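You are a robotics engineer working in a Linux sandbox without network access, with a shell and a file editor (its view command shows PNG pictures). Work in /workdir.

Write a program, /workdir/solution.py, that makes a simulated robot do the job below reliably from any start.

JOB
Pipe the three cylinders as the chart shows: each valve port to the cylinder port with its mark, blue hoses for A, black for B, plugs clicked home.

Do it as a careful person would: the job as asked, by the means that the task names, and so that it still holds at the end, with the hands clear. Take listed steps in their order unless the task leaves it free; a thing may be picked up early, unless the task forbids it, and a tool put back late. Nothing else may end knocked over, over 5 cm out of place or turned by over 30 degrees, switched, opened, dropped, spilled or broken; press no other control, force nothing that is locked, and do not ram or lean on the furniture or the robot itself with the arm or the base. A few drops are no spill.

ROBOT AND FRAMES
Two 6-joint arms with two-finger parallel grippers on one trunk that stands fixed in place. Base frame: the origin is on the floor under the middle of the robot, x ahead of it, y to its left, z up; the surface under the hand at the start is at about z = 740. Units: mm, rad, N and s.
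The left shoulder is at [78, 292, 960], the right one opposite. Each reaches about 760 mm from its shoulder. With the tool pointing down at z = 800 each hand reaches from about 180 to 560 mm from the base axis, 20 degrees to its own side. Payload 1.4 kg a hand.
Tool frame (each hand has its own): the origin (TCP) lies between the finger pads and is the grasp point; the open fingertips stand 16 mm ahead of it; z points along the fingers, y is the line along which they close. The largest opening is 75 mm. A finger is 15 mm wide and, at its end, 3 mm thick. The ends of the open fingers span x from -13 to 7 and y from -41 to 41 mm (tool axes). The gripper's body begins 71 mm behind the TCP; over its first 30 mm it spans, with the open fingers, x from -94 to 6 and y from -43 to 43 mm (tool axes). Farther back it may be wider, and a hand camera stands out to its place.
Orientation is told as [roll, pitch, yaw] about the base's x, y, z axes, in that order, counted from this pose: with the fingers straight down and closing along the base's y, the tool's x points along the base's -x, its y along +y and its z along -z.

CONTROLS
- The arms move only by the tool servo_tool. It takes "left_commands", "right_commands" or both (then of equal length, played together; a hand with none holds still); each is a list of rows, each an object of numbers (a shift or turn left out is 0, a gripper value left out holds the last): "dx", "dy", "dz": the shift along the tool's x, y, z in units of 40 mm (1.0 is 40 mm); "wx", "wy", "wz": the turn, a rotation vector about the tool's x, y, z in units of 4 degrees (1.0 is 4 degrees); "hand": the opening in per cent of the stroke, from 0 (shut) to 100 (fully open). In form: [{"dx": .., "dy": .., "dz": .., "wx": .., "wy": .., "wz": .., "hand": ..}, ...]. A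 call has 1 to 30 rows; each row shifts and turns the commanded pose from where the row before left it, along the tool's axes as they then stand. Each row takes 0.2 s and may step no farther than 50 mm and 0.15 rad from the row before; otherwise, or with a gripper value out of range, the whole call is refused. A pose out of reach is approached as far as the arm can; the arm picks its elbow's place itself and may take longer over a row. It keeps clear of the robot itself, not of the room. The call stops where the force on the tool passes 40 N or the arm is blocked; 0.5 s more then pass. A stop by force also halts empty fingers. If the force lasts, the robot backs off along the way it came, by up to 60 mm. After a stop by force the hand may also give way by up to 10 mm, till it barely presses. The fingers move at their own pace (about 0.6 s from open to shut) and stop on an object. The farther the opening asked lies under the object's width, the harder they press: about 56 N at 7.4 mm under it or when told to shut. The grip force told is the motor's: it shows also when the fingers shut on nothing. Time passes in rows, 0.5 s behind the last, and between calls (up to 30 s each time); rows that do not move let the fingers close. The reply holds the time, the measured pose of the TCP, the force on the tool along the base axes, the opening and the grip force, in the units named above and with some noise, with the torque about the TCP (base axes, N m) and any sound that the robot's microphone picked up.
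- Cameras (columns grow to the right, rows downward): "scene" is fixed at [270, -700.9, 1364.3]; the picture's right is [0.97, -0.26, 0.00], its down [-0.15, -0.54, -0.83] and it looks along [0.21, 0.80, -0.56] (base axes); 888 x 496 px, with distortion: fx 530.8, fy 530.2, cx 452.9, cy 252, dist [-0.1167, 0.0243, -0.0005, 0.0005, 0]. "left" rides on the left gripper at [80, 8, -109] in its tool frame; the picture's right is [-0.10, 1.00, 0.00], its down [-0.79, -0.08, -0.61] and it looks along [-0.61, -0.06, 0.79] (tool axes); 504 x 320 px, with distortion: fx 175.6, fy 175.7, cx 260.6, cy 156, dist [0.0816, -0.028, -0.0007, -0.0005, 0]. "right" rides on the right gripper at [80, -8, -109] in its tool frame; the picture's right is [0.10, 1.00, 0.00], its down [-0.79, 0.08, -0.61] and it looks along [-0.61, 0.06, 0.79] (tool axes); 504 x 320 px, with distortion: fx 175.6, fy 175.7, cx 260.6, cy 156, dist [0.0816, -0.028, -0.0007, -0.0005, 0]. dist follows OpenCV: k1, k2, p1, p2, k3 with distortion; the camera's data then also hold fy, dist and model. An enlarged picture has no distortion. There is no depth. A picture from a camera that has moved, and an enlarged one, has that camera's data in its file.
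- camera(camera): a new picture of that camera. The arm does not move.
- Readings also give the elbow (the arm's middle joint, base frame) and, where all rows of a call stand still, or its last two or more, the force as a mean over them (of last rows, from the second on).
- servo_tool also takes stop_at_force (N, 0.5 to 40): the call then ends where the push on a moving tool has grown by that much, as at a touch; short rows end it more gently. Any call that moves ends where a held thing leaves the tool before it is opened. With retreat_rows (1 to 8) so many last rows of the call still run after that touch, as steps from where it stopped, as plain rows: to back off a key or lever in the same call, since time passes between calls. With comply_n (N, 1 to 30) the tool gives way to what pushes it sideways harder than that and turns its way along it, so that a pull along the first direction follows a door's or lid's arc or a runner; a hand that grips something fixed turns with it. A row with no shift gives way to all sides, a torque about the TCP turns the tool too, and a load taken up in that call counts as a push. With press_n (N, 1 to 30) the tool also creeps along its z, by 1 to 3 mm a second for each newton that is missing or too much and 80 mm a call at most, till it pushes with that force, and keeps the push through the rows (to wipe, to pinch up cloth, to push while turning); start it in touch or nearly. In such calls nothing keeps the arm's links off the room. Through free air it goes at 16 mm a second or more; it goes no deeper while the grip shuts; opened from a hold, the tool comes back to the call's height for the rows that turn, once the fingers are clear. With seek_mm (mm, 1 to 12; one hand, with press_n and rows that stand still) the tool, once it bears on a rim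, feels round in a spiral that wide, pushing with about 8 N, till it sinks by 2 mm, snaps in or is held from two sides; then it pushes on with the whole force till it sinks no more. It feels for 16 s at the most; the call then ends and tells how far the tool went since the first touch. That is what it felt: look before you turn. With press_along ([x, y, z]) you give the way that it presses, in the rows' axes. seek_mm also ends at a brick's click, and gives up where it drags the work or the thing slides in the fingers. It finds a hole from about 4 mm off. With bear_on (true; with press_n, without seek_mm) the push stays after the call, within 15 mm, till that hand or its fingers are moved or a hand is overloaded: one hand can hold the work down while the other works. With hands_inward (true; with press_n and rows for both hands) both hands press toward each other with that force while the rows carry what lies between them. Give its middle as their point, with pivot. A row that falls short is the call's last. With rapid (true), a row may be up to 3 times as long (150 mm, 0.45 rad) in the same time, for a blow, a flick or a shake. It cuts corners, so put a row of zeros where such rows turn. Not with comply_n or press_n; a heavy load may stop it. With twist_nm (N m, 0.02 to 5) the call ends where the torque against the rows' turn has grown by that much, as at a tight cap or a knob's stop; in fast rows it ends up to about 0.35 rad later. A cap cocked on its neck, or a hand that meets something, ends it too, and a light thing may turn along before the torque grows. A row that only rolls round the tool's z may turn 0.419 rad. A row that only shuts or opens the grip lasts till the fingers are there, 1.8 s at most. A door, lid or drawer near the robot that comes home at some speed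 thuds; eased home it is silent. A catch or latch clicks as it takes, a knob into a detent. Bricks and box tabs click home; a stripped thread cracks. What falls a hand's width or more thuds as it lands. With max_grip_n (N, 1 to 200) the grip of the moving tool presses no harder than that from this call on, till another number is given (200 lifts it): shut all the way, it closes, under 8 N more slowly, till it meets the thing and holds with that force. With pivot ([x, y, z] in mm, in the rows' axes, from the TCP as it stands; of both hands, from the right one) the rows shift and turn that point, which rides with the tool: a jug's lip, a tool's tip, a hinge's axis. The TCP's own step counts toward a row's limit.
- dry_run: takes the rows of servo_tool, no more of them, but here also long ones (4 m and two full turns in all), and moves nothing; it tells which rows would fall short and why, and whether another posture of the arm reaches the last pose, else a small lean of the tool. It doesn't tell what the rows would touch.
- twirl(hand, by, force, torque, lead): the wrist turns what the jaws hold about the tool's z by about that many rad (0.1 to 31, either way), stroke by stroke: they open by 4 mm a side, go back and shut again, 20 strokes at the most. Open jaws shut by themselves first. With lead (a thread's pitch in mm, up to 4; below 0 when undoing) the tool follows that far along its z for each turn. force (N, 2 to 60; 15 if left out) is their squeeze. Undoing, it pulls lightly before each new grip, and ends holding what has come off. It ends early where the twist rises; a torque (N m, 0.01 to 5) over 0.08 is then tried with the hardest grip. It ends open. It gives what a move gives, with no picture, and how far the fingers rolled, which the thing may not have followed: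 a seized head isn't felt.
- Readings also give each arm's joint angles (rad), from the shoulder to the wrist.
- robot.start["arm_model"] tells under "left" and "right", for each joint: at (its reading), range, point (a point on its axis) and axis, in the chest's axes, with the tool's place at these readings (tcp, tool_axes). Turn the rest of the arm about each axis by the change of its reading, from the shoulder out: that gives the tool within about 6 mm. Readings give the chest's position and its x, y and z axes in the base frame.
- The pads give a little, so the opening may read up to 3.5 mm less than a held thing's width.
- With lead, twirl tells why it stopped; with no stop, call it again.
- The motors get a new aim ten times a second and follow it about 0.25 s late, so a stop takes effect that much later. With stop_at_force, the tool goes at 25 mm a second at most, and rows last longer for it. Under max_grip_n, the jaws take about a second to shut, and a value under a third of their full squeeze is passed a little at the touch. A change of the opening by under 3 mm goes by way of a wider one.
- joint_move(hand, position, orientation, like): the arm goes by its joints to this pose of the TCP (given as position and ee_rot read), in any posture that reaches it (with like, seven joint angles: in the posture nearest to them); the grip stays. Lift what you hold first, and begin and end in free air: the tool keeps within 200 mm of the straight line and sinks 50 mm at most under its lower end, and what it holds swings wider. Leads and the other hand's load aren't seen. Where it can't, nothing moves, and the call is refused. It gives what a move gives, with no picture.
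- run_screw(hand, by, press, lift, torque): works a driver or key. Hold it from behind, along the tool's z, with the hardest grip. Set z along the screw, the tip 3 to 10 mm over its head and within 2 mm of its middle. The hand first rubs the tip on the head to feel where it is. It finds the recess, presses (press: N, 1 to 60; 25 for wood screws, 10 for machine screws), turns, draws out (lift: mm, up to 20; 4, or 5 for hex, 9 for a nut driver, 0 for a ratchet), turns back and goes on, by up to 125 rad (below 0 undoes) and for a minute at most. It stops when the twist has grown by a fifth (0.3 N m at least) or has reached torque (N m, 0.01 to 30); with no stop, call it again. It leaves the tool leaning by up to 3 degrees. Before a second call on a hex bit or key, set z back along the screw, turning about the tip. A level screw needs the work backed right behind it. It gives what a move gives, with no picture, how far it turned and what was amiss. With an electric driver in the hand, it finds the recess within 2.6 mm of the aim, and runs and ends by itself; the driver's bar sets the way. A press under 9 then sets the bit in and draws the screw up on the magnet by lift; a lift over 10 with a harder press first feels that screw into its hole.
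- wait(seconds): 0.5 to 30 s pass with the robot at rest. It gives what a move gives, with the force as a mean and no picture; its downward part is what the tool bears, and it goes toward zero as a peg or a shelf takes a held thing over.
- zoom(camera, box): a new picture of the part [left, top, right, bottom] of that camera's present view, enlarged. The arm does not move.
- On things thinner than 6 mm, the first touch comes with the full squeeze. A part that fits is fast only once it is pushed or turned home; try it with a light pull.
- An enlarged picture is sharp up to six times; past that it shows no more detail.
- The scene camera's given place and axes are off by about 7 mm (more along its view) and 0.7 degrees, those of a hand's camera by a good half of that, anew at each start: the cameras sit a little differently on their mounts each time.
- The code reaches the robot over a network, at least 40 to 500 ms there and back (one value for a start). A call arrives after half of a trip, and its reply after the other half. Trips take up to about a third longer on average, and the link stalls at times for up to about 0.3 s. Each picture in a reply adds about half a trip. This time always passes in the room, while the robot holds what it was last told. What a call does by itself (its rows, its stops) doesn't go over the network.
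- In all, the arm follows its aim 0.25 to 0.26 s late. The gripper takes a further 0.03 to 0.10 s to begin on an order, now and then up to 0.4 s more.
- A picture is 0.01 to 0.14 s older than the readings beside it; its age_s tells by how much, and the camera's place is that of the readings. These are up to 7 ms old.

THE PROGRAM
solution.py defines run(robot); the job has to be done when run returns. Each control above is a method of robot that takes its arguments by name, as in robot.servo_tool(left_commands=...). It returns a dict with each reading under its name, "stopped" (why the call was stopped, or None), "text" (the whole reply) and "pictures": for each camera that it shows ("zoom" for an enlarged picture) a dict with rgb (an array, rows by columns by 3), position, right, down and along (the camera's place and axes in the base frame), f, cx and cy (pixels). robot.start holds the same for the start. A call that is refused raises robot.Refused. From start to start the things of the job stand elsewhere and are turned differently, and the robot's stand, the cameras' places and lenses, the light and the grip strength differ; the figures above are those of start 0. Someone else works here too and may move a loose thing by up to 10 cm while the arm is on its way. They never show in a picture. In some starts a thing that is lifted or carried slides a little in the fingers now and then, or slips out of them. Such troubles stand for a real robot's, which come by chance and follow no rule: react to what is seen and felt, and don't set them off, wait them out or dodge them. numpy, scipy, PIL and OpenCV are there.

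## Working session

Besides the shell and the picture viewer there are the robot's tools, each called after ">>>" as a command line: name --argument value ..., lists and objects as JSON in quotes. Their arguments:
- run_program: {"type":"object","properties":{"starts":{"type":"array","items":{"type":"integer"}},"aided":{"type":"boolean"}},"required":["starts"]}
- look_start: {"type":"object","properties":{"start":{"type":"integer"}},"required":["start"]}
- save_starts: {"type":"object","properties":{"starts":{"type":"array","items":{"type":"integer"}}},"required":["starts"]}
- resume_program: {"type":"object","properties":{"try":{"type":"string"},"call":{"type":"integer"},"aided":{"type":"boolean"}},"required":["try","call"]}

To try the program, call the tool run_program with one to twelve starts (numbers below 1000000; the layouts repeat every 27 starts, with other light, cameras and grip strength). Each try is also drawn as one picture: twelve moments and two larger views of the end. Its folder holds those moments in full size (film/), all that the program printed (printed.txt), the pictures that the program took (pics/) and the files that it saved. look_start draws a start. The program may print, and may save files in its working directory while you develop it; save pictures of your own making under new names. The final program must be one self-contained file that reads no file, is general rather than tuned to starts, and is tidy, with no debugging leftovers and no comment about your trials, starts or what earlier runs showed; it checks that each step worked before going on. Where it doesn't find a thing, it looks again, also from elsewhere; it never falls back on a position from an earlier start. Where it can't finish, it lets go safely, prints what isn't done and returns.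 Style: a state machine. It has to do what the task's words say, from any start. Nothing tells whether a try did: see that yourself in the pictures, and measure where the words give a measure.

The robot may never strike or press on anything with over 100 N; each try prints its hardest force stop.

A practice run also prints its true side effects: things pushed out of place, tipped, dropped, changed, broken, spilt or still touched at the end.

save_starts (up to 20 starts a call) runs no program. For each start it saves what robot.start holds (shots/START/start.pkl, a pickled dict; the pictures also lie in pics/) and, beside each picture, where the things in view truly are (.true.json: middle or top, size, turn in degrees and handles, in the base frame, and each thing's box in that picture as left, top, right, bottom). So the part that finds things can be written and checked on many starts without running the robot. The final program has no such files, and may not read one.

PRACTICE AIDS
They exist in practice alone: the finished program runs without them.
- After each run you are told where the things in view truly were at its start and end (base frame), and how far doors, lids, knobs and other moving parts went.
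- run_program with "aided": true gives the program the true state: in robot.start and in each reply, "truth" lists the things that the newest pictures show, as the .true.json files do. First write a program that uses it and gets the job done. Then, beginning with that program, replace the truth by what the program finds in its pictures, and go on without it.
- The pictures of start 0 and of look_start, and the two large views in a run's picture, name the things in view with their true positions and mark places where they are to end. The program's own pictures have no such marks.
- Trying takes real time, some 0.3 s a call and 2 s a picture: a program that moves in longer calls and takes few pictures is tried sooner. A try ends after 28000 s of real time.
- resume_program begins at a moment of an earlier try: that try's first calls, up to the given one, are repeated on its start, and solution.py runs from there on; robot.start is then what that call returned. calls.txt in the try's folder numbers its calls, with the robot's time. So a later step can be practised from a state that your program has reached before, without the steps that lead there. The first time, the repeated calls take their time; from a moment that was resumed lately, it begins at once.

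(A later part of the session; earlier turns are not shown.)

```bash
cd /workdir/dev; cat src/c_see.py src/d_rig.py
```

```text
# ---------------------------------------------------------------- pictures and edge models

NOT_BLUE, LIGHT, NOT_RED, ANY_CHANGE = range(4)


def camera_pose(picture):
    axes = np.array([picture['right'], picture['down'], picture['along']]).T
    return frame(picture['position'], Rotation.from_matrix(axes).as_matrix())


class Picture:
    """A picture from a hand's camera, whole or an enlarged part of it."""

    def __init__(self, arm, box=None):
        if box is None:
            data = arm.robot.camera(camera=arm.side)['pictures'][arm.side]
        else:
            data = arm.robot.zoom(camera=arm.side, box=[int(v) for v in box])['pictures']['zoom']
        self.rgb = np.asarray(data['rgb'], np.float32)
        self.focal = np.array([data['f'], data.get('fy', data['f'])])
        self.middle = np.array([data['cx'], data['cy']]) - 0.5
        self.dist = data.get('dist', np.zeros(5))
        self.joints = arm.joints_at(camera_pose(data) @ inverse(arm.mount))
        red, green, blue = cv2.split(cv2.GaussianBlur(self.rgb, (0, 0), 0.6))
        self.channels = np.dstack([250 * (red - blue) / (red + blue + 80), 0.7 * red + 0.3 * green, green - red])
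        self.hidden = np.zeros(self.rgb.shape[:2], np.uint8)
        for part in gripper_outline(arm.opening):
            self.hide(carried(inverse(arm.true_mount()), part))

    def pixels(self, points):
        """Where points, given in the camera's frame, show."""
        depth = np.maximum(points[..., 2], 1.0)
        x, y = points[..., 0] / depth, points[..., 1] / depth
        k1, k2, p1, p2 = self.dist[:4]
        square = np.minimum(x * x + y * y, 3.2)
        gain = 1 + k1 * square + k2 * square * square
        bent = [x * gain + 2 * p1 * x * y + p2 * (square + 2 * x * x),
                y * gain + 2 * p2 * x * y + p1 * (square + 2 * y * y)]
        return np.stack(bent, -1) * self.focal + self.middle

    def hide(self, corners):
        outline = np.clip(self.pixels(corners), -5000, 5000).astype(np.int32)
        cv2.fillConvexPoly(self.hidden, cv2.convexHull(outline), 1)

    def shows(self, pixels, border=3):
        height, width = self.hidden.shape
        inside = np.all((pixels >= border) & (pixels <= [width - 1 - border, height - 1 - border]), -1)
        column, row = np.moveaxis(np.clip(pixels, 0, [width - 1, height - 1]).astype(int), -1, 0)
        return inside & (self.hidden[row, column] == 0)


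def zoom_box(arm, point, times):
    """The part of the hand camera's view, round a point of the rig's frame, to enlarge so many times."""
    whole = arm.robot.start['pictures'][arm.side]
    size = np.array(whole['rgb'].shape[1::-1])
    local = carried(inverse(arm.camera()), point)
    pixel = local[:2] / max(local[2], 1.0) * whole['f'] + [whole['cx'], whole['cy']]
    corner = np.clip(pixel - size / times / 2, 0, size - size / times)
    return np.r_[corner, corner + size / times]


def gripper_outline(opening):
    """Convex parts, in the tool's frame, that cover what the camera sees of the gripper."""
    finger = np.array([(9, -1, 19), (9, 5, 19), (-4, -1, 19), (-20, -1, -3), (9, -1, -60), (9, 32, -60),
                       (9, 32, -71), (-60, -1, -36), (-60, 20, -50)], float) + Y * opening / 2
    body = [(x, y, z) for x in (9, -94) for y in (-50, 50) for z in (-52, -110)]
    return finger, finger * [1, -1, 1], np.array(body, float)


def rises(channels, pixels, half, which):
    """How much the chosen channel rises from half a step before each pixel to half a step behind it."""
    outer, inner = (cv2.remap(channels, (pixels + side * half).astype(np.float32), None, cv2.INTER_LINEAR,
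                              borderMode=cv2.BORDER_REPLICATE) for side in (1, -1))
    change = np.dstack([outer - inner, 0.7 * np.linalg.norm(outer - inner, axis=-1)])
    return np.take_along_axis(change, which.astype(int)[..., None], -1)[..., 0]


class Edges:
    """Points on a thing's edges. Each has a tangent, a normal that points to the side where its
    channel is higher, the way its face looks, a weight and how far (mm) it may be searched for."""

    def __init__(self):
        self.rows = np.zeros((0, 15))

    def add(self, point, tangent, normal, facing, channel, weight, reach):
        self.rows = np.vstack([self.rows, np.r_[point, unit(tangent), unit(normal), facing, channel, weight, reach]])

    def line(self, start, end, normal, facing, channel, count, weight=1.0, reach=9.0):
        for share in (np.arange(count) + 0.5) / count:
            self.add(start + (end - start) * share, end - start, normal, facing, channel, weight, reach)

    def rectangle(self, centre, across, up, facing, channel):
        for out, along, count in ((across, up, 3), (-across, up, 3), (up, across, 4), (-up, across, 4)):
            self.line(centre + out - 0.85 * along, centre + out + 0.85 * along, out, facing, channel, count)

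    def circle(self, centre, across, up, radius, channel, count, sense=1, weight=1.0, reach=9.0):
        for angle in np.arange(count) * 2 * np.pi / count:
            out = across * np.cos(angle) + up * np.sin(angle)
            facing = np.cross(across, up)
            self.add(centre + radius * out, np.cross(facing, out), sense * out, facing, channel, weight, reach)

    def in_view(self, picture, seen):
        """The rows that show if the thing has the pose `seen` in the camera's frame, with their
        pixels, their normals in the picture and the pixels that a millimetre spans there."""
        points, tangents, normals, facings = np.split(self.rows[:, :12], 4, axis=1)
        local = carried(seen, points)
        pixels = picture.pixels(local)
        along = picture.pixels(carried(seen, points + 0.1 * tangents)) - pixels
        across = unit(along[:, ::-1] * [1, -1])
        width = 10 * ((picture.pixels(carried(seen, points + 0.1 * normals)) - pixels) * across).sum(1)
        scale = picture.focal[0] / np.linalg.norm(local, axis=1)
        good = picture.shows(pixels) & (((facings @ seen[:3, :3].T) * local).sum(1) <= 0)
        good &= (np.abs(width) > 0.2 * scale) & (np.abs(width) * self.rows[:, 14] > 3) & (local[:, 2] > 20)
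        return self.rows[good], pixels[good], (across * np.sign(width)[:, None])[good], scale[good]

    def match(self, picture, seen, radius):
        """Searches across each edge for it: the rows in view, their normals, the pixels found,
        whether one was found, and the pixels that a millimetre spans."""
        rows, pixels, normals, scale = self.in_view(picture, seen)
        if not len(rows):
            return rows, normals, pixels, np.zeros(0, bool), scale
        shares = np.linspace(-1, 1, 25)
        span = np.maximum(np.minimum(radius, rows[:, 14]) * scale, 2.0)
        probes = pixels[:, None] + normals[:, None] * (shares * span[:, None])[..., None]
        half = (normals * np.clip(0.22 * scale, 0.7, 1.6)[:, None])[:, None]
        rise = rises(picture.channels, probes, half, rows[:, 12:13])
        best = (rise * (1 - 0.4 * shares ** 2)).argmax(1)
        peak = rise[np.arange(len(best)), best]
        near = np.abs(shares - shares[best][:, None]) * span[:, None] < np.maximum(2.5, 0.6 * scale)[:, None]
        mass = np.maximum(rise - 0.6 * peak[:, None], 0) * near
        offset = (mass * shares).sum(1) / (mass.sum(1) + 1e-9) * span
        return rows, normals, pixels + normals * offset[:, None], (best > 0) & (best < 24) & (peak > 5), scale

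    def fit(self, pictures, seen, centre, covariance, radii):
        """Pulls the pose onto the pictures' edges, held back by its covariance (of a twist about
        centre, in the thing's frame). Returns the pose, the information that the edges gave,
        the number of edge points in view and the share of them that agree."""
        total, firmness = np.zeros(6), np.linalg.inv(covariance)
        for radius in radii:
            matches = [(picture, *self.match(picture, seen, radius)) for picture in pictures]
            for _ in range(3):
                information, pull, agreeing = np.zeros((6, 6)), np.zeros(6), 0
                for picture, rows, normals, found, good, scale in matches:
                    points, noise = rows[:, :3], np.hypot(0.6, 0.3 * scale)
                    across = [(picture.pixels(carried(seen, points + 0.1 * d)) * normals).sum(1)
                              for d in (np.zeros(3), X, Y, Z)]
                    miss = (found * normals).sum(1) - across[0]
                    slope = 10 * (np.array(across[1:]) - across[0]).T
                    slope = np.c_[slope, np.cross(points - centre, slope)]
                    lenience = np.maximum(noise, radius * scale / 3)
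                    weight = good * (rows[:, 13] / noise) ** 2 / (1 + (miss / lenience) ** 2)
                    information += slope.T @ (slope * weight[:, None])
                    pull += slope.T @ (weight * miss)
                    agreeing += (good & (np.abs(miss) < 1.3 * noise)).sum()
                step = np.linalg.solve(information + firmness, pull - firmness @ total)
                seen, total = seen @ twist_frame(step, centre), total + step
        count = sum(len(match[1]) for match in matches)
        return seen, information, count, agreeing / max(count, 1)

    def scores(self, picture, seen, centre, twists, blur):
        """How well the blurred picture agrees with the edges, for each twist of the pose."""
        rows, _, normals, scale = self.in_view(picture, seen)
        wide = rows[:, 14] >= min(blur, 9)
        rows, normals, scale = rows[wide], normals[wide], scale[wide]
        if not len(rows):
            return np.zeros(len(twists))
        channels = cv2.GaussianBlur(picture.channels, (0, 0), 0.6 * blur * np.median(scale))
        turns = Rotation.from_rotvec(twists[:, 3:]).as_matrix()
        points = (rows[:, :3] - centre) @ turns.transpose(0, 2, 1) + centre + twists[:, None, :3]
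        pixels = picture.pixels(carried(seen, points))
        half = normals * np.maximum(blur * scale, 1.2)[:, None]
        rise = rises(channels, pixels, half, rows[None, :, 12])
        return (np.clip(rise, -10, 25) * picture.shows(pixels, 0)) @ rows[:, 13]

    def search(self, picture, seen, centre, covariance, blurs, random):
        """Closes in on the best pose by drawing ever narrower samples of twists."""
        mean = np.zeros(6)
        for blur in blurs:
            twists = random.multivariate_normal(np.zeros(6), covariance, 300)
            scores = self.scores(picture, seen @ twist_frame(mean, centre), centre, twists, blur)
            best = twists[np.argsort(-scores)[:24]]
            mean, covariance = mean + best[:8].mean(0), 1.5 * np.cov(best.T)
        return seen @ twist_frame(mean, centre)


# ---------------------------------------------------------------- the rig and the calibration

FITTING = 12.0
PORT_FACES = {('valve', mark): np.array([0, (2.5 - k) * 38, 50.0])
              for k, mark in enumerate(('1A', '1B', '2A', '2B', '3A', '3B'))}
PORT_FACES.update({('cylinder', mark): np.array(place, float) for mark, place in (
    ('1A', (0, 200, 50)), ('1B', (0, 344, 50)), ('2A', (50, 72, 128)), ('2B', (50, -72, 128)),
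    ('3A', (0, -200, 50)), ('3B', (0, -344, 50)))})
PORTS = {port: face - X * FITTING for port, face in PORT_FACES.items()}


def rig_edges(plugged=()):
    """The labels, port rings, cylinder caps, base plate and buttons."""
    edges = Edges()
    for port, face in PORT_FACES.items():
        blue, valve, top = port[1].endswith('A'), port[0] == 'valve', face + 25.4 * Z
        if blue or valve:
            channel = NOT_BLUE if blue else LIGHT
            edges.rectangle(face + 17.2 * Z, 12.05 * Y, 6.7 * Z, -X, channel)
            edges.rectangle(top + 12.1 * X, 12.15 * Y, 8.5 * X, Z, channel)
        if port not in plugged:
            edges.circle(PORTS[port], Z, Y, 3.8, LIGHT, 12, reach=2.0)
            edges.circle(PORTS[port], Z, Y, 4.9, LIGHT, 12, sense=-1, reach=2.0)
            if blue:
                edges.circle(PORTS[port], Z, Y, 7.9, NOT_BLUE, 12)
        if not valve:
            for side in (Y, -Y):
                corner = top + 13.9 * side - 3 * Z
                edges.line(corner, corner - 32 * Z, side, -side, LIGHT, 5, 0.5)
                edges.line(corner + 34 * X, corner + 34 * X - 32 * Z, side, side, LIGHT, 5, 0.3)
            edges.line(top + 34 * X - 10 * Y, top + 34 * X + 10 * Y, X, Z, LIGHT, 4, 0.5)
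    front, back = np.array([1.7, 0, 1.25]), np.array([103.7, 0, 10.9])
    edges.line(front - 434 * Y, front + 434 * Y, -Z, -X, NOT_BLUE, 70, 0.6)
    for side in (Y, -Y):
        end = back + 439 * side
        edges.line(back + 125 * side, end - 5 * side, X, Z, NOT_BLUE, 20, 0.5)
        edges.line(end - 4 * X, end - 100 * X, side, Z, NOT_BLUE, 8, 0.7)
    for across in (-94.1, -18.1, 57.9):
        edges.circle(np.array([38, across, 94.5]), X, Y, 4.1, NOT_RED, 8)
    return edges


def finger_edges(opening):
    edges = Edges()
    for side in (1, -1):
        root, tip, heel, toe, inner, outer = (
            np.array([x, side * (opening / 2 + y), z]) for x, y, z in (
                (7, 6.83, -14), (7, 1.7, 14), (-33, 0.35, -20), (-6, -0.8, 11), (7, 0.5, 12.45), (7, 2.5, 12.45)))
        edges.line(tip, root, side * Y, X, LIGHT, 10)
        edges.line(toe, heel, -side * Y, -side * Y, LIGHT, 10)
        edges.line(inner, outer, Z, X, LIGHT, 2)
    return edges


class Calibration:
    """The rig's place and an arm's joint offsets, sag and camera mount, from views of the rig."""

    VIEW_NOISE = spread(0.7, 0.2)

    def __init__(self):
        self.expected = np.r_[490, -20, 740, 0, np.zeros(6), 0, 0.0007, 0.0012, 0.007, 0.03, 0, np.zeros(6)]
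        self.deviation = np.r_[35, 70, 6, 0.04, 0.02, 0.02, 0.02, 0.07, 0.04, 0.04,
                               0.001, 0.001, 0.001, 0.005, 0.012, 0.001, [3.0] * 3, [0.008] * 3]
        self.values, self.covariance = self.expected.copy(), np.diag(self.deviation ** 2)
        self.views = []

    def expect(self, part, values, deviation):
        """Before the first view: what is known of a part of the values from elsewhere."""
        self.expected[part], self.deviation[part] = values, deviation
        self.values, self.covariance = self.expected.copy(), np.diag(self.deviation ** 2)

    def predict(self, arm, joints):
        """The camera's pose in the rig's frame, and its twist for each of the values."""
        tool, rig = arm.pose(joints), arm.rig()
        camera, to_rig = tool @ arm.true_mount(), rig[:3, :3].T
        by_joint = np.kron(np.eye(2), to_rig) @ arm.chain.jacobian(
            arm.true_joints(joints), carried(rig, camera[:3, 3]))[1]
        slope = np.zeros((6, len(self.values)))
        slope[:3, :3], slope[:, 3] = -to_rig, -np.r_[np.cross(Z, camera[:3, 3]), Z]
        slope[:, OFFSETS], slope[:, SAG] = by_joint, by_joint * arm.chain.weight_torques(joints)
        slope[:3, OFFSETS] -= to_rig @ arm.chain.start_levers
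        slope[:, MOUNT] = np.kron(np.eye(2), tool[:3, :3])
        slope[:3, MOUNT][:, 3:] = np.cross(tool[:3, :3].T, camera[:3, 3] - tool[:3, 3]).T
        return camera, slope

    def doubt(self, slope):
        return slope @ self.covariance @ slope.T + self.VIEW_NOISE

    def add(self, arm, joints, camera, information):
        information = np.linalg.solve(np.eye(6) + information @ self.VIEW_NOISE, information)
        self.views.append((joints, camera, information))
        for _ in range(3 if len(self.views) < 8 else 1):
            normal = np.diag(self.deviation ** -2.0)
            pull = normal @ (self.expected - self.values)
            for joints, camera, information in self.views:
                predicted, slope = self.predict(arm, joints)
                miss = twist_between(predicted, camera)
                weight = information / max(1.0, miss @ information @ miss / 20)
                normal, pull = normal + slope.T @ weight @ slope, pull + slope.T @ weight @ miss
            self.covariance = np.linalg.inv(normal)
            self.values = self.values + self.covariance @ pull


def find_fingers(arm, picture, random):
    """Pins the camera's mount down by where the open fingers show. False if they are not made out."""
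    picture.hidden[:] = 0
    edges, doubt = finger_edges(arm.opening), spread(3, 0.05)
    starts = [edges.search(picture, inverse(arm.mount), np.zeros(3), doubt, (3, 2.5, 2, 1.5, 1.5), random)
              for _ in range(4)]
    fits = [edges.fit([picture], start, np.zeros(3), doubt, (3, 2, 1.5, 1.5)) for start in starts]
    seen, _, _, share = max(fits, key=lambda fit: fit[3])
    if share >= 0.6:
        arm.calibration.expect(slice(MOUNT.start, MOUNT.start + 3), -(arm.mount @ seen)[:3, 3], 0.6)
    return share >= 0.6


def locate(arm, pictures, edges, random):
    """The camera's pose in the rig's frame, from the rig's edges in pictures taken at one pose.
    A good view goes into the calibration; if the rig is not made out, the result is None."""
    calibration, first = arm.calibration, pictures[0]
    camera, slope = calibration.predict(arm, first.joints)
    doubt, centre, seen = calibration.doubt(slope), camera[:3, 3], inverse(camera)
    blur = np.sqrt(np.trace(doubt[:3, :3]) + np.trace(doubt[3:, 3:]) * np.linalg.norm(centre[::2]) ** 2)
    fits = [edges.fit(pictures, seen, centre, 2 * doubt, (5, 3, 2, 1.2))]
    if fits[0][3] < 0.7:
        starts = [edges.search(first, seen, centre, 5 * doubt, (6, 5, 4, 3, 2.5, 2), random) for _ in range(2)]
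        if blur > 12:
            twists = random.multivariate_normal(np.zeros(6), 1.5 * doubt, 6000)
            scores = np.concatenate([edges.scores(first, seen, centre, part, 10) for part in np.split(twists, 6)])
            starts += [edges.search(first, seen @ twist_frame(twist, centre), centre, spread(6, 1.3),
                                    (9, 7, 6, 5, 4, 3, 2.5, 2), random) for twist in twists[np.argsort(-scores)[:8]]]
        fits += [edges.fit(pictures, start, inverse(start)[:3, 3], 2 * doubt, (5, 3, 2, 1.2)) for start in starts]
    seen, information, count, share = max(fits, key=lambda fit: fit[2] * fit[3])
    if count < 50 or share < (0.6 if blur > 12 else 0.5):
        return None
    calibration.add(arm, first.joints, inverse(seen), information)
    return inverse(seen)
```

```bash
cd /workdir/dev; cat src/e_table.py
```

```text
# ---------------------------------------------------------------- the table: plugs and hoses

PLUG_HEIGHT = 7.5
HEX_END = 13.0
STEM_TIP = 27.0
BOOT_END = 22.0
HOSE_LENGTH = 413.0
TRACE_STEP = 5.0
NO_LINK = 40.0
COLOURS = {'A': 'blue', 'B': 'black'}


@dataclass(eq=False)
class Plug:
    """A loose plug: the middle of its hexagon on the table, and the way its stem points."""
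    colour: str
    place: np.ndarray
    heading: float
    score: float = 0.0

    def pose(self):
        return level_frame([*self.place, PLUG_HEIGHT], self.heading)

    def point(self, along):
        return self.place + along * np.array([np.cos(self.heading), np.sin(self.heading)])

    def distances(self, places):
        """How far the places are from the plug's axis, between its boot and its stem."""
        local = (places - self.place) @ self.pose()[:2, :2]
        return np.hypot(local[:, 0] - np.clip(local[:, 0], -BOOT_END, STEM_TIP - 6), local[:, 1])


def patch(along, across):
    return np.array([(x, y) for x in along for y in across], float)


def ramp(values, low, high):
    return np.clip((values - low) / (high - low), 0, 1)


class TableMap:
    """The table from above, a millimetre a pixel, sorted by colour into layers.
    Where several pictures show a spot, the first one counts."""

    PARTS = (('hose', 2.0, patch((-20, -18, -16, -14.5), (-3.5, 0, 3.5))),
             ('hose', 1.0, patch((-31, -28, -25), (-1, 1))),
             ('steel', 2.0, patch((-10, -5, 0, 5, 10), (-6, -3, 0, 3, 6))),
             ('brass', 1.5, patch((17, 20, 23), (-1.8, 0, 1.8))),
             ('table', 0.6, patch((20, 24, 28), (-7, 7))),
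             ('table', 0.5, patch((-8, 0, 8), (-13, 13))),
             ('table', 0.5, patch((-30, -26), (-7, 7))),
             ('table', 0.5, patch((32, 35), (-2, 2))))

    def __init__(self, views, low, high):
        self.low, self.eye = np.array(low, float), views[0][1][:3, 3]
        xs, ys = np.meshgrid(np.arange(low[0], high[0]), np.arange(low[1], high[1]), indexing='ij')
        points = np.dstack([xs, ys, np.full(xs.shape, PLUG_HEIGHT)])
        bare = (xs < -3) | (np.abs(ys) > 445)
        colour, self.known = np.ones(points.shape, np.float32), np.zeros(xs.shape, bool)
        for picture, camera in views:
            local = carried(inverse(camera), points)
            pixels = picture.pixels(local).astype(np.float32)
            shown = picture.shows(pixels, 1) & bare & (local[..., 2] > 20)
            if shown.any():
                tile = cv2.remap(picture.rgb, pixels, None, cv2.INTER_LINEAR) + 8
                fresh = shown & ~self.known
                colour[fresh] = tile[fresh] / np.median(tile[shown], axis=0)
                self.known |= shown
        small = np.clip(100 * colour[::2, ::2], 1, 255).astype(np.uint8)
        ground = cv2.resize(cv2.medianBlur(small, 31), xs.shape[::-1]).astype(np.float32) / 100
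        self.known &= np.abs(np.log(ground)).max(2) < 0.7
        red, green, blue = cv2.split(np.log(colour / ground))
        light, cold = (red + green) / 2, blue - red
        hose = ramp(cold, 0.45, 0.85)
        thing = np.maximum(ramp(np.abs(light), 0.15, 0.4), ramp(np.abs(cold), 0.07, 0.17))
        self.layers = {'blue': hose, 'black': ramp(-light, 0.5, 0.9) * (1 - hose), 'table': 1 - thing,
                       'steel': thing * (1 - hose) * ramp(cold, -0.2, -0.05) * (1 - 0.6 * ramp(-light, 1.0, 1.4)),
                       'brass': np.maximum(ramp(-cold, 0.03, 0.18), 0.35 * thing * (1 - ramp(cold, 0.0, 0.12)))}
        for name in self.layers:
            self.layers[name][~self.known] = 0.7 if name == 'table' else 0.15

    def sample(self, layer, places, outside=0.0):
        layer = self.layers[layer] if isinstance(layer, str) else layer
        index = np.moveaxis(places - self.low, -1, 0)
        return map_coordinates(layer, index, order=1, cval=outside)

    def plug_scores(self, colour, poses):
        """How much the map looks like a plug at each (x, y, heading), from 0 to 1."""
        along = np.c_[np.cos(poses[:, 2]), np.sin(poses[:, 2])][:, None]
        across = along[..., ::-1] * [-1, 1]
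        total = 0.0
        for layer, weight, points in self.PARTS:
            places = poses[:, None, :2] + along * points[:, :1] + across * points[:, 1:]
            share = self.sample(colour if layer == 'hose' else layer, places).mean(1)
            floor = 0.3 if layer == 'table' else 0.05
            total = total + weight * np.log(floor + (1 - floor) * share)
        return np.exp(total / sum(part[1] for part in self.PARTS))

    def plugs(self, colour, random):
        """All that looks like a plug of this colour, the likeliest first."""
        boots = np.argwhere(cv2.blur(self.layers[colour], (7, 7))[::2, ::2] > 0.62) * 2 + self.low
        if not len(boots):
            return []
        headings = np.tile(np.arange(36) * np.pi / 18, len(boots))
        ways = np.c_[np.cos(headings), np.sin(headings)]
        poses = np.c_[np.repeat(boots, 36, axis=0) + 17 * ways, headings]
        brass = cv2.blur(self.layers['brass'], (5, 5))
        poses = poses[self.sample(brass, poses[:, :2] + 20 * ways) > 0.08]
        scores, found = self.plug_scores(colour, poses), []
        while len(poses) and scores.max() > 0.25 and len(found) < 14:
            best = poses[scores.argmax()]
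            for size in (2.0, 1.5, 1.0, 0.7):
                trials = best + random.normal(size=(150, 3)) * size * [1, 1, 0.05]
                best = trials[np.argsort(-self.plug_scores(colour, trials))[:10]].mean(0)
            apart = np.linalg.norm(poses[:, :2] - poses[scores.argmax(), :2], axis=1) > 11
            poses, scores = poses[apart], scores[apart]
            found.append(Plug(colour, best[:2], wrapped(best[2]), self.plug_scores(colour, best[None])[0]))
        return found

    def spot(self, point):
        """Where a point above the table shows on the map."""
        return (self.eye + (point - self.eye) * (self.eye[2] - PLUG_HEIGHT) / (self.eye[2] - point[2]))[:2]

    def outlet(self, end):
        """Where the hose leaves a loose plug, or the plug in a port, and the way it runs from there."""
        if isinstance(end, Plug):
            return np.r_[end.point(-BOOT_END), end.heading + np.pi]
        return np.r_[self.spot(carried(home_pose(end), -X * BOOT_END)), np.pi]

    def trace(self, colour, end, length):
        """Follows the hose from one end in even steps, along every way that it may take. For each
        step: the states (x, y, heading), their costs over the best one, and where each came from."""
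        own = cv2.GaussianBlur(self.layers[colour], (0, 0), 1.0)
        covered = np.maximum(1 - self.layers['table'], ~self.known)
        gap = -1.5 * np.log(0.01 + np.maximum(own, 0.25 * covered))
        turns = np.array([0, 0.06, -0.06, 0.14, -0.14, 0.26, -0.26, 0.45, -0.45])
        bend = 1.5 * np.log(1 + (turns / 0.17) ** 2)
        states = self.outlet(end) + np.array([(x, y, h) for x in (-2, 0, 2) for y in (-2, 0, 2) for h in (-0.3, 0, 0.3)])
        steps = [(states, np.zeros(len(states)), None)]
        for _ in range(int(length / TRACE_STEP)):
            states, costs, _ = steps[-1]
            parents = np.repeat(np.arange(len(states)), len(turns))
            headings = (states[:, 2:] + turns).ravel()
            ways = TRACE_STEP * np.c_[np.cos(headings), np.sin(headings)]
            places = states[parents, :2] + ways
            costs = (costs[:, None] + bend).ravel() + sum(
                self.sample(gap, places - back * ways, outside=3.0) for back in (0, 0.5)) / 2
            order = np.argsort(costs)
            cells = np.round(np.c_[places / 2, wrapped(headings) / 0.12])[order] @ [1e6, 1e3, 1]
            kept = order[np.sort(np.unique(cells, return_index=True)[1])[:900]]
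            kept = kept[costs[kept] < costs.min() + NO_LINK]
            steps.append((np.c_[places, headings][kept], costs[kept] - costs.min(), parents[kept]))
        return steps

    def link_costs(self, colour, ends):
        """For each two ends, how badly the map agrees with one hose between them."""
        table = np.full((len(ends), len(ends)), NO_LINK)
        for i, end in enumerate(ends):
            steps = self.trace(colour, end, HOSE_LENGTH + 90)
            states, costs = (np.concatenate([step[k] for step in steps]) for k in (0, 1))
            lengths = np.concatenate([np.full(len(step[1]), n * TRACE_STEP) for n, step in enumerate(steps)])
            for j, other in enumerate(ends):
                loose = isinstance(end, Plug) and isinstance(other, Plug)
                expected, leeway = (HOSE_LENGTH, 8) if loose else (HOSE_LENGTH + 10, 18)
                miss = states - self.outlet(other)
                total = costs + (miss[:, :2] ** 2).sum(1) / 32 + 2 * wrapped(miss[:, 2] + np.pi) ** 2
                total = total + np.hypot(1, (lengths - expected) / leeway) ** 2 / 2
                table[i, j] = min(total.min(), NO_LINK)
        return (table + table.T) / 2


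def home_pose(port):
    """The pose of a plug that is home in the port."""
    return frame(PORTS[port] - X * HEX_END)


def pairings(indices):
    """Every way to pair some of the indices off."""
    if len(indices) < 2:
        return [[]]
    first, rest = indices[0], indices[1:]
    return pairings(rest) + [[(first, other)] + pairs for other in rest
                             for pairs in pairings([k for k in rest if k != other])]


def best_pairs(costs):
    """The likeliest pairing, each pair with how much worse the best pairing without it is."""
    options = sorted((sum(costs[pair] - 0.9 * NO_LINK for pair in pairs), pairs)
                     for pairs in pairings(list(range(len(costs)))))
    least, best = options[0]
    return [(*pair, next(cost for cost, pairs in options if pair not in pairs) - least) for pair in best]


def distinct(plugs):
    """The plugs, likeliest first, without those that mostly lie within a likelier one."""
    kept = []
    for plug in sorted(plugs, key=lambda plug: -plug.score):
        spine = np.array([plug.point(along) for along in np.linspace(-BOOT_END, HEX_END, 8)])
        if all((other.distances(spine) < 10.5).mean() < 0.5 for other in kept):
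            kept.append(plug)
    return kept


def plug_edges(colour):
    """A plug as seen from behind and above, with a corner of its hexagon up."""
    edges, channel = Edges(), NOT_BLUE if colour == 'blue' else LIGHT
    for side in (Y, -Y):
        edges.line(-21 * X + 4.3 * side, -14 * X + 6.3 * side, side, -X, channel, 8, reach=4.0)
        top, shoulder, hip = 8.66 * Z, 7.5 * side + 4.33 * Z, 7.5 * side - 4.33 * Z
        slope = unit(top + shoulder)
        edges.line(top - HEX_END * X, shoulder - HEX_END * X, -slope, -X, LIGHT, 8)
        edges.line(top + HEX_END * X, shoulder + HEX_END * X, slope, -X, ANY_CHANGE, 8, 0.7, reach=3.0)
        edges.line(shoulder - HEX_END * X, hip - HEX_END * X, side, -X, ANY_CHANGE, 5, 0.5, reach=2.0)
    return edges


def find_held(arm, picture, held, colour, random):
    """The pose of the held plug in the tool's frame. Between the fingers it may have slid and pitched."""
    edges, expected = plug_edges(colour), inverse(arm.true_mount()) @ held
    doubt = np.diag(np.r_[2.5, 0.8, 2.0, np.radians([2, 2.5, 1])] ** 2)
    hidden, picture.hidden = picture.hidden, np.zeros_like(picture.hidden)
    starts = [edges.search(picture, expected, np.zeros(3), doubt * wide, (2, 1.5, 1, 0.7, 0.5), random) for wide in (1, 2, 5)]
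    fits = [edges.fit([picture], start, np.zeros(3), doubt, (1.5, 1, 0.7)) for start in starts]
    seen, _, count, share = max(fits, key=lambda fit: fit[3])
    picture.hidden = hidden
    return arm.true_mount() @ seen if share > 0.5 else held
```

```bash
cd /workdir/dev; cat src/f_plan.py
```

```text
# ---------------------------------------------------------------- room to move, grasps and plans

TILT = np.radians(30)
FINGERTIP_DROP = 14.3
BEHIND_MIDDLE = 6.0
HOVER = 90.0
HOSE_REACH = 385.0
RIG_BOXES = [((0, -439, 0), (104, 439, 11)), ((0, -115, 0), (60, 115, 76)), ((20, -115, 0), (60, 115, 96)),
             ((0, 186, 0), (34, 440, 76)), ((0, -440, 0), (34, -186, 76)), ((50, -130, 0), (84, 130, 154))]
GRASP_ANGLES = [(0, 0), (12, 0), (24, 0), (0, 12), (12, 12), (-12, 12), (0, 22), (12, 22), (-12, 22), (24, 12)]


def grid(*axes):
    return np.stack(np.meshgrid(*axes), -1).reshape(-1, len(axes))


@lru_cache
def gripper_points(opening):
    """Points on the fingers, the body and the camera, in the tool's frame."""
    depths = np.linspace(-13, 71, 11)
    fronts = np.interp(depths, (-16, 4, 20, 33, 41, 46), (-2, -18, -33, -52, -74, -93))
    widths = opening / 2 + np.interp(depths, (-14, 14, 30, 50, 70), (2, 7, 12, 20, 25))
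    fingers = [grid(np.linspace(front, 7, 6), (-width, width), [-depth])
               for depth, front, width in zip(depths, fronts, widths)]
    return np.vstack([*fingers, grid(np.linspace(-94, 6, 8), np.linspace(-43, 43, 6), (-71, -101)),
                      grid(np.linspace(60, 105, 4), np.linspace(-30, 30, 5), (-100, -135))])


class Room:
    """What the gripper has to keep clear of: the rig, the plugs in it and the robot's own foot."""

    def __init__(self, plugged):
        sticking_out = [(mouth - [BOOT_END + HEX_END if port in plugged else 0, 9, 9], mouth + [FITTING, 9, 9])
                        for port, mouth in PORTS.items()]
        self.low, self.high = np.array(RIG_BOXES + sticking_out, float).transpose(1, 0, 2)

    def clearance(self, arm, pose, opening):
        points = carried(pose, gripper_points(round(opening)))
        outside = np.maximum(np.maximum(self.low - points[:, None], points[:, None] - self.high), 0)
        return min(np.sqrt((outside ** 2).sum(-1).min()), carried(arm.rig(), points)[:, 0].min() - 100)

    def admits(self, arm, poses, opening, margin=3.5):
        """Whether the gripper has room in all these poses, and the arm reaches the first and the last."""
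        return (all(self.clearance(arm, pose, opening) > margin for pose in poses)
                and all(arm.solve(pose) is not None for pose in (poses[0], poses[-1])))


@dataclass(eq=False)
class Grasp:
    """A way to take a plug from the table: the tool swung off the plug's heading and leant sideways."""
    arm: Arm
    plug: Plug
    swing: float = 0.0
    lean: float = 0.0
    cost: float = 0.0

    def opening(self):
        return 27 + 24 * abs(np.sin(self.swing)) - 8 * abs(self.lean)

    def rise(self, opening):
        """How far the TCP stands over the plug's axis when the lower fingertip touches the table."""
        return FINGERTIP_DROP + ((opening / 2 + 2) * abs(np.sin(self.lean)) - PLUG_HEIGHT) / np.cos(self.lean)

    def pose(self, height=0.0):
        axes = rotation(Z * (self.plug.heading + self.swing)) @ rotation(X * self.lean)
        place = self.plug.pose()[:3, 3] + axes @ [-BEHIND_MIDDLE, 0, self.rise(self.opening()) + height]
        return frame(place, axes @ tool_axes(0, TILT))

    def held(self):
        """The plug's pose in the tool's frame, once the fingers have lined it up."""
        plug = level_frame((BEHIND_MIDDLE, 0, -self.rise(16)), 0 if self.forward() else np.pi)
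        return frame(axes=tool_axes(0, TILT).T) @ plug

    def forward(self):
        return np.cos(self.swing) > 0

    def fits(self, room):
        return room.admits(self.arm, [self.pose(height) for height in (0, 20, 40, 65, HOVER)], self.opening())


def insertion(arm, port, held, room):
    """The plug's pose at home in the port, rolled as the arm needs it; None if the arm can't get there."""
    for roll in np.radians([0, -12, 12, -24, 24]):
        home = home_pose(port) @ frame(axes=rotation(X * roll))
        if room.admits(arm, [shifted(home, -X * gap) @ inverse(held) for gap in (-2, 20, 45)], 26, margin=1.0):
            return home
    return None


def other_port(port):
    return 'cylinder' if port[0] == 'valve' else 'valve', port[1]


def open_ports(plugged):
    """The ports that may come next. A begun hose is finished first; the hoses of the upper
    cylinder come last, as they hang in front of the valve block."""
    left = [port for port in PORTS if port not in plugged]
    lower = [port for port in left if port[1][0] != '2']
    begun = [port for port in lower if other_port(port) in plugged]
    return begun or lower or [port for port in left if port[0] == 'valve'] or left


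@dataclass
class Move:
    """A plug to take, and either the port to put it into or the spot to lay it down on first."""
    grasp: Grasp
    port: tuple
    spot: Plug = None
    cost: float = 0.0


class Planner:
    """Chooses the next move from one look at the table."""

    def __init__(self, arms, plugged, table, plugs, misses):
        self.arms, self.plugged, self.table, self.plugs, self.misses = arms, plugged, table, plugs, misses
        self.room, self.known_grasps = Room(plugged), {}
        self.hoses = np.maximum(table.layers['blue'], table.layers['black'])
        self.inserters = {port: [arm for arm in arms if insertion(
            arm, port, Grasp(arm, None).held(), self.room) is not None] for port in PORTS if port not in plugged}

    def clutter(self, plug, along, across):
        """From 0 to 1: how much of other hoses and plugs lies on this patch round the plug."""
        places = plug.place + patch(along, across) @ plug.pose()[:2, :2].T
        taken = self.table.sample(self.hoses, places, outside=1.0)
        for other in self.plugs:
            if np.linalg.norm(other.place - plug.place) > 5:
                taken = np.maximum(taken, other.distances(places) < 8)
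        return np.sort(taken)[-4:].mean()

    def grasp(self, plug, arm, backward=False):
        """The arm's best way to take the plug, or None."""
        if (plug, arm, backward) not in self.known_grasps:
            options = [Grasp(arm, plug, side * swing + np.pi * backward, side * lean, 5 * abs(swing) + 10 * lean)
                       for swing, lean in np.radians(GRASP_ANGLES) for side in (1, -1)]
            crowding = 8 * self.clutter(plug, np.arange(-10, 9, 3), (-16, -14, -12, 12, 14, 16))
            for option in options:
                option.cost += crowding + sum(
                    3 + 4 * (miss.arm is arm and (miss.swing, miss.lean) == (option.swing, option.lean))
                    for miss in self.misses if np.linalg.norm(miss.plug.place - plug.place) < 15)
            options.sort(key=lambda option: option.cost)
            self.known_grasps[plug, arm, backward] = next((o for o in options if o.fits(self.room)), None)
        return self.known_grasps[plug, arm, backward]

    def direct(self, plug, port):
        """The best grasp that takes the plug straight to the port, or None."""
        grasps = [self.grasp(plug, arm) for arm in self.inserters[port]]
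        return min(filter(None, grasps), key=lambda grasp: grasp.cost, default=None)

    def handover(self, plug, port):
        """A move that lays the plug down where an arm can take it on to the port, or None."""
        grasps = [self.grasp(plug, arm, backward) for backward in (False, True) for arm in self.arms]
        anchor = home_pose(other_port(port))[:2, 3] if other_port(port) in self.plugged else None
        options = []
        for x, y in grid((-110, -135, -160, -185), np.arange(-300, 301, 30)):
            place = np.array([x, y], float)
            if np.linalg.norm(place - plug.place) > 30 and (anchor is None or np.linalg.norm(place - anchor) < HOSE_REACH):
                for heading in np.radians([0, -35, 35, -70, 70, -100, 100]):
                    spot = Plug(plug.colour, place, heading)
                    detour = np.linalg.norm(place - plug.place) + abs(y - PORTS[port][1])
                    options.append((12 * self.clutter(spot, np.arange(-25, 31, 4), np.arange(-22, 23, 4))
                                    + detour / 100 + abs(heading), spot))
        for cost, spot in sorted(options, key=lambda option: option[0])[:250]:
            if any(Grasp(arm, spot).fits(self.room) for arm in self.inserters[port]):
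                for grasp in sorted(filter(None, grasps), key=lambda grasp: grasp.cost + 5 * (not grasp.forward())):
                    if Grasp(grasp.arm, spot, 0 if grasp.forward() else np.pi).fits(self.room):
                        return Move(grasp, port, spot, 10 + grasp.cost)
        return None

    def outlook(self, plug, partner, port):
        """What it costs beyond the grasp to begin this hose with this plug at this port."""
        here, there = PORTS[port][:2], PORTS[other_port(port)][:2]
        crossed = (plug.place[1] - partner.place[1]) * (here[1] - there[1]) < 0
        cost = crossed * abs(here[1] - there[1]) / 15 + np.linalg.norm(here - plug.place) / 150
        cost -= max(plug.place[0], partner.place[0]) / 12
        cost += 4 * sum(other is not plug and other.place[0] > -85 and abs(other.place[1] - here[1]) < 110
                        for other in self.plugs)
        way = partner.place - (here - [60, 0])
        if np.linalg.norm(way) > HOSE_LENGTH:
            partner = Plug(plug.colour, here - [60, 0] + HOSE_LENGTH * unit(way), np.arctan2(way[1], way[0]))
        grasp = self.direct(partner, other_port(port))
        return cost + (8 if grasp is None else grasp.cost / 2)

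    def choose(self, links):
        """The cheapest move, given which ends belong to one hose; None if there is none."""
        wishes = []
        for port in open_ports(self.plugged):
            for end, partner in links + [link[::-1] for link in links]:
                if isinstance(end, Plug) and end.colour == COLOURS[port[1][1]]:
                    if partner == other_port(port):
                        wishes.append((0.0, end, port))
                    elif isinstance(partner, Plug) and other_port(port) not in self.plugged:
                        wishes.append((self.outlook(end, partner, port), end, port))
        best, handovers = None, 0
        for cost, plug, port in sorted(wishes, key=lambda wish: wish[0] + 10 * (self.direct(*wish[1:]) is None)):
            grasp, move = self.direct(plug, port), None
            if grasp is not None:
                move = Move(grasp, port, cost=grasp.cost)
            elif handovers < 3 and (best is None or cost + 10 < best.cost):
                move, handovers = self.handover(plug, port), handovers + 1
            if move is not None and (best is None or cost + move.cost < best.cost):
                best = replace(move, cost=cost + move.cost)
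        return best
```

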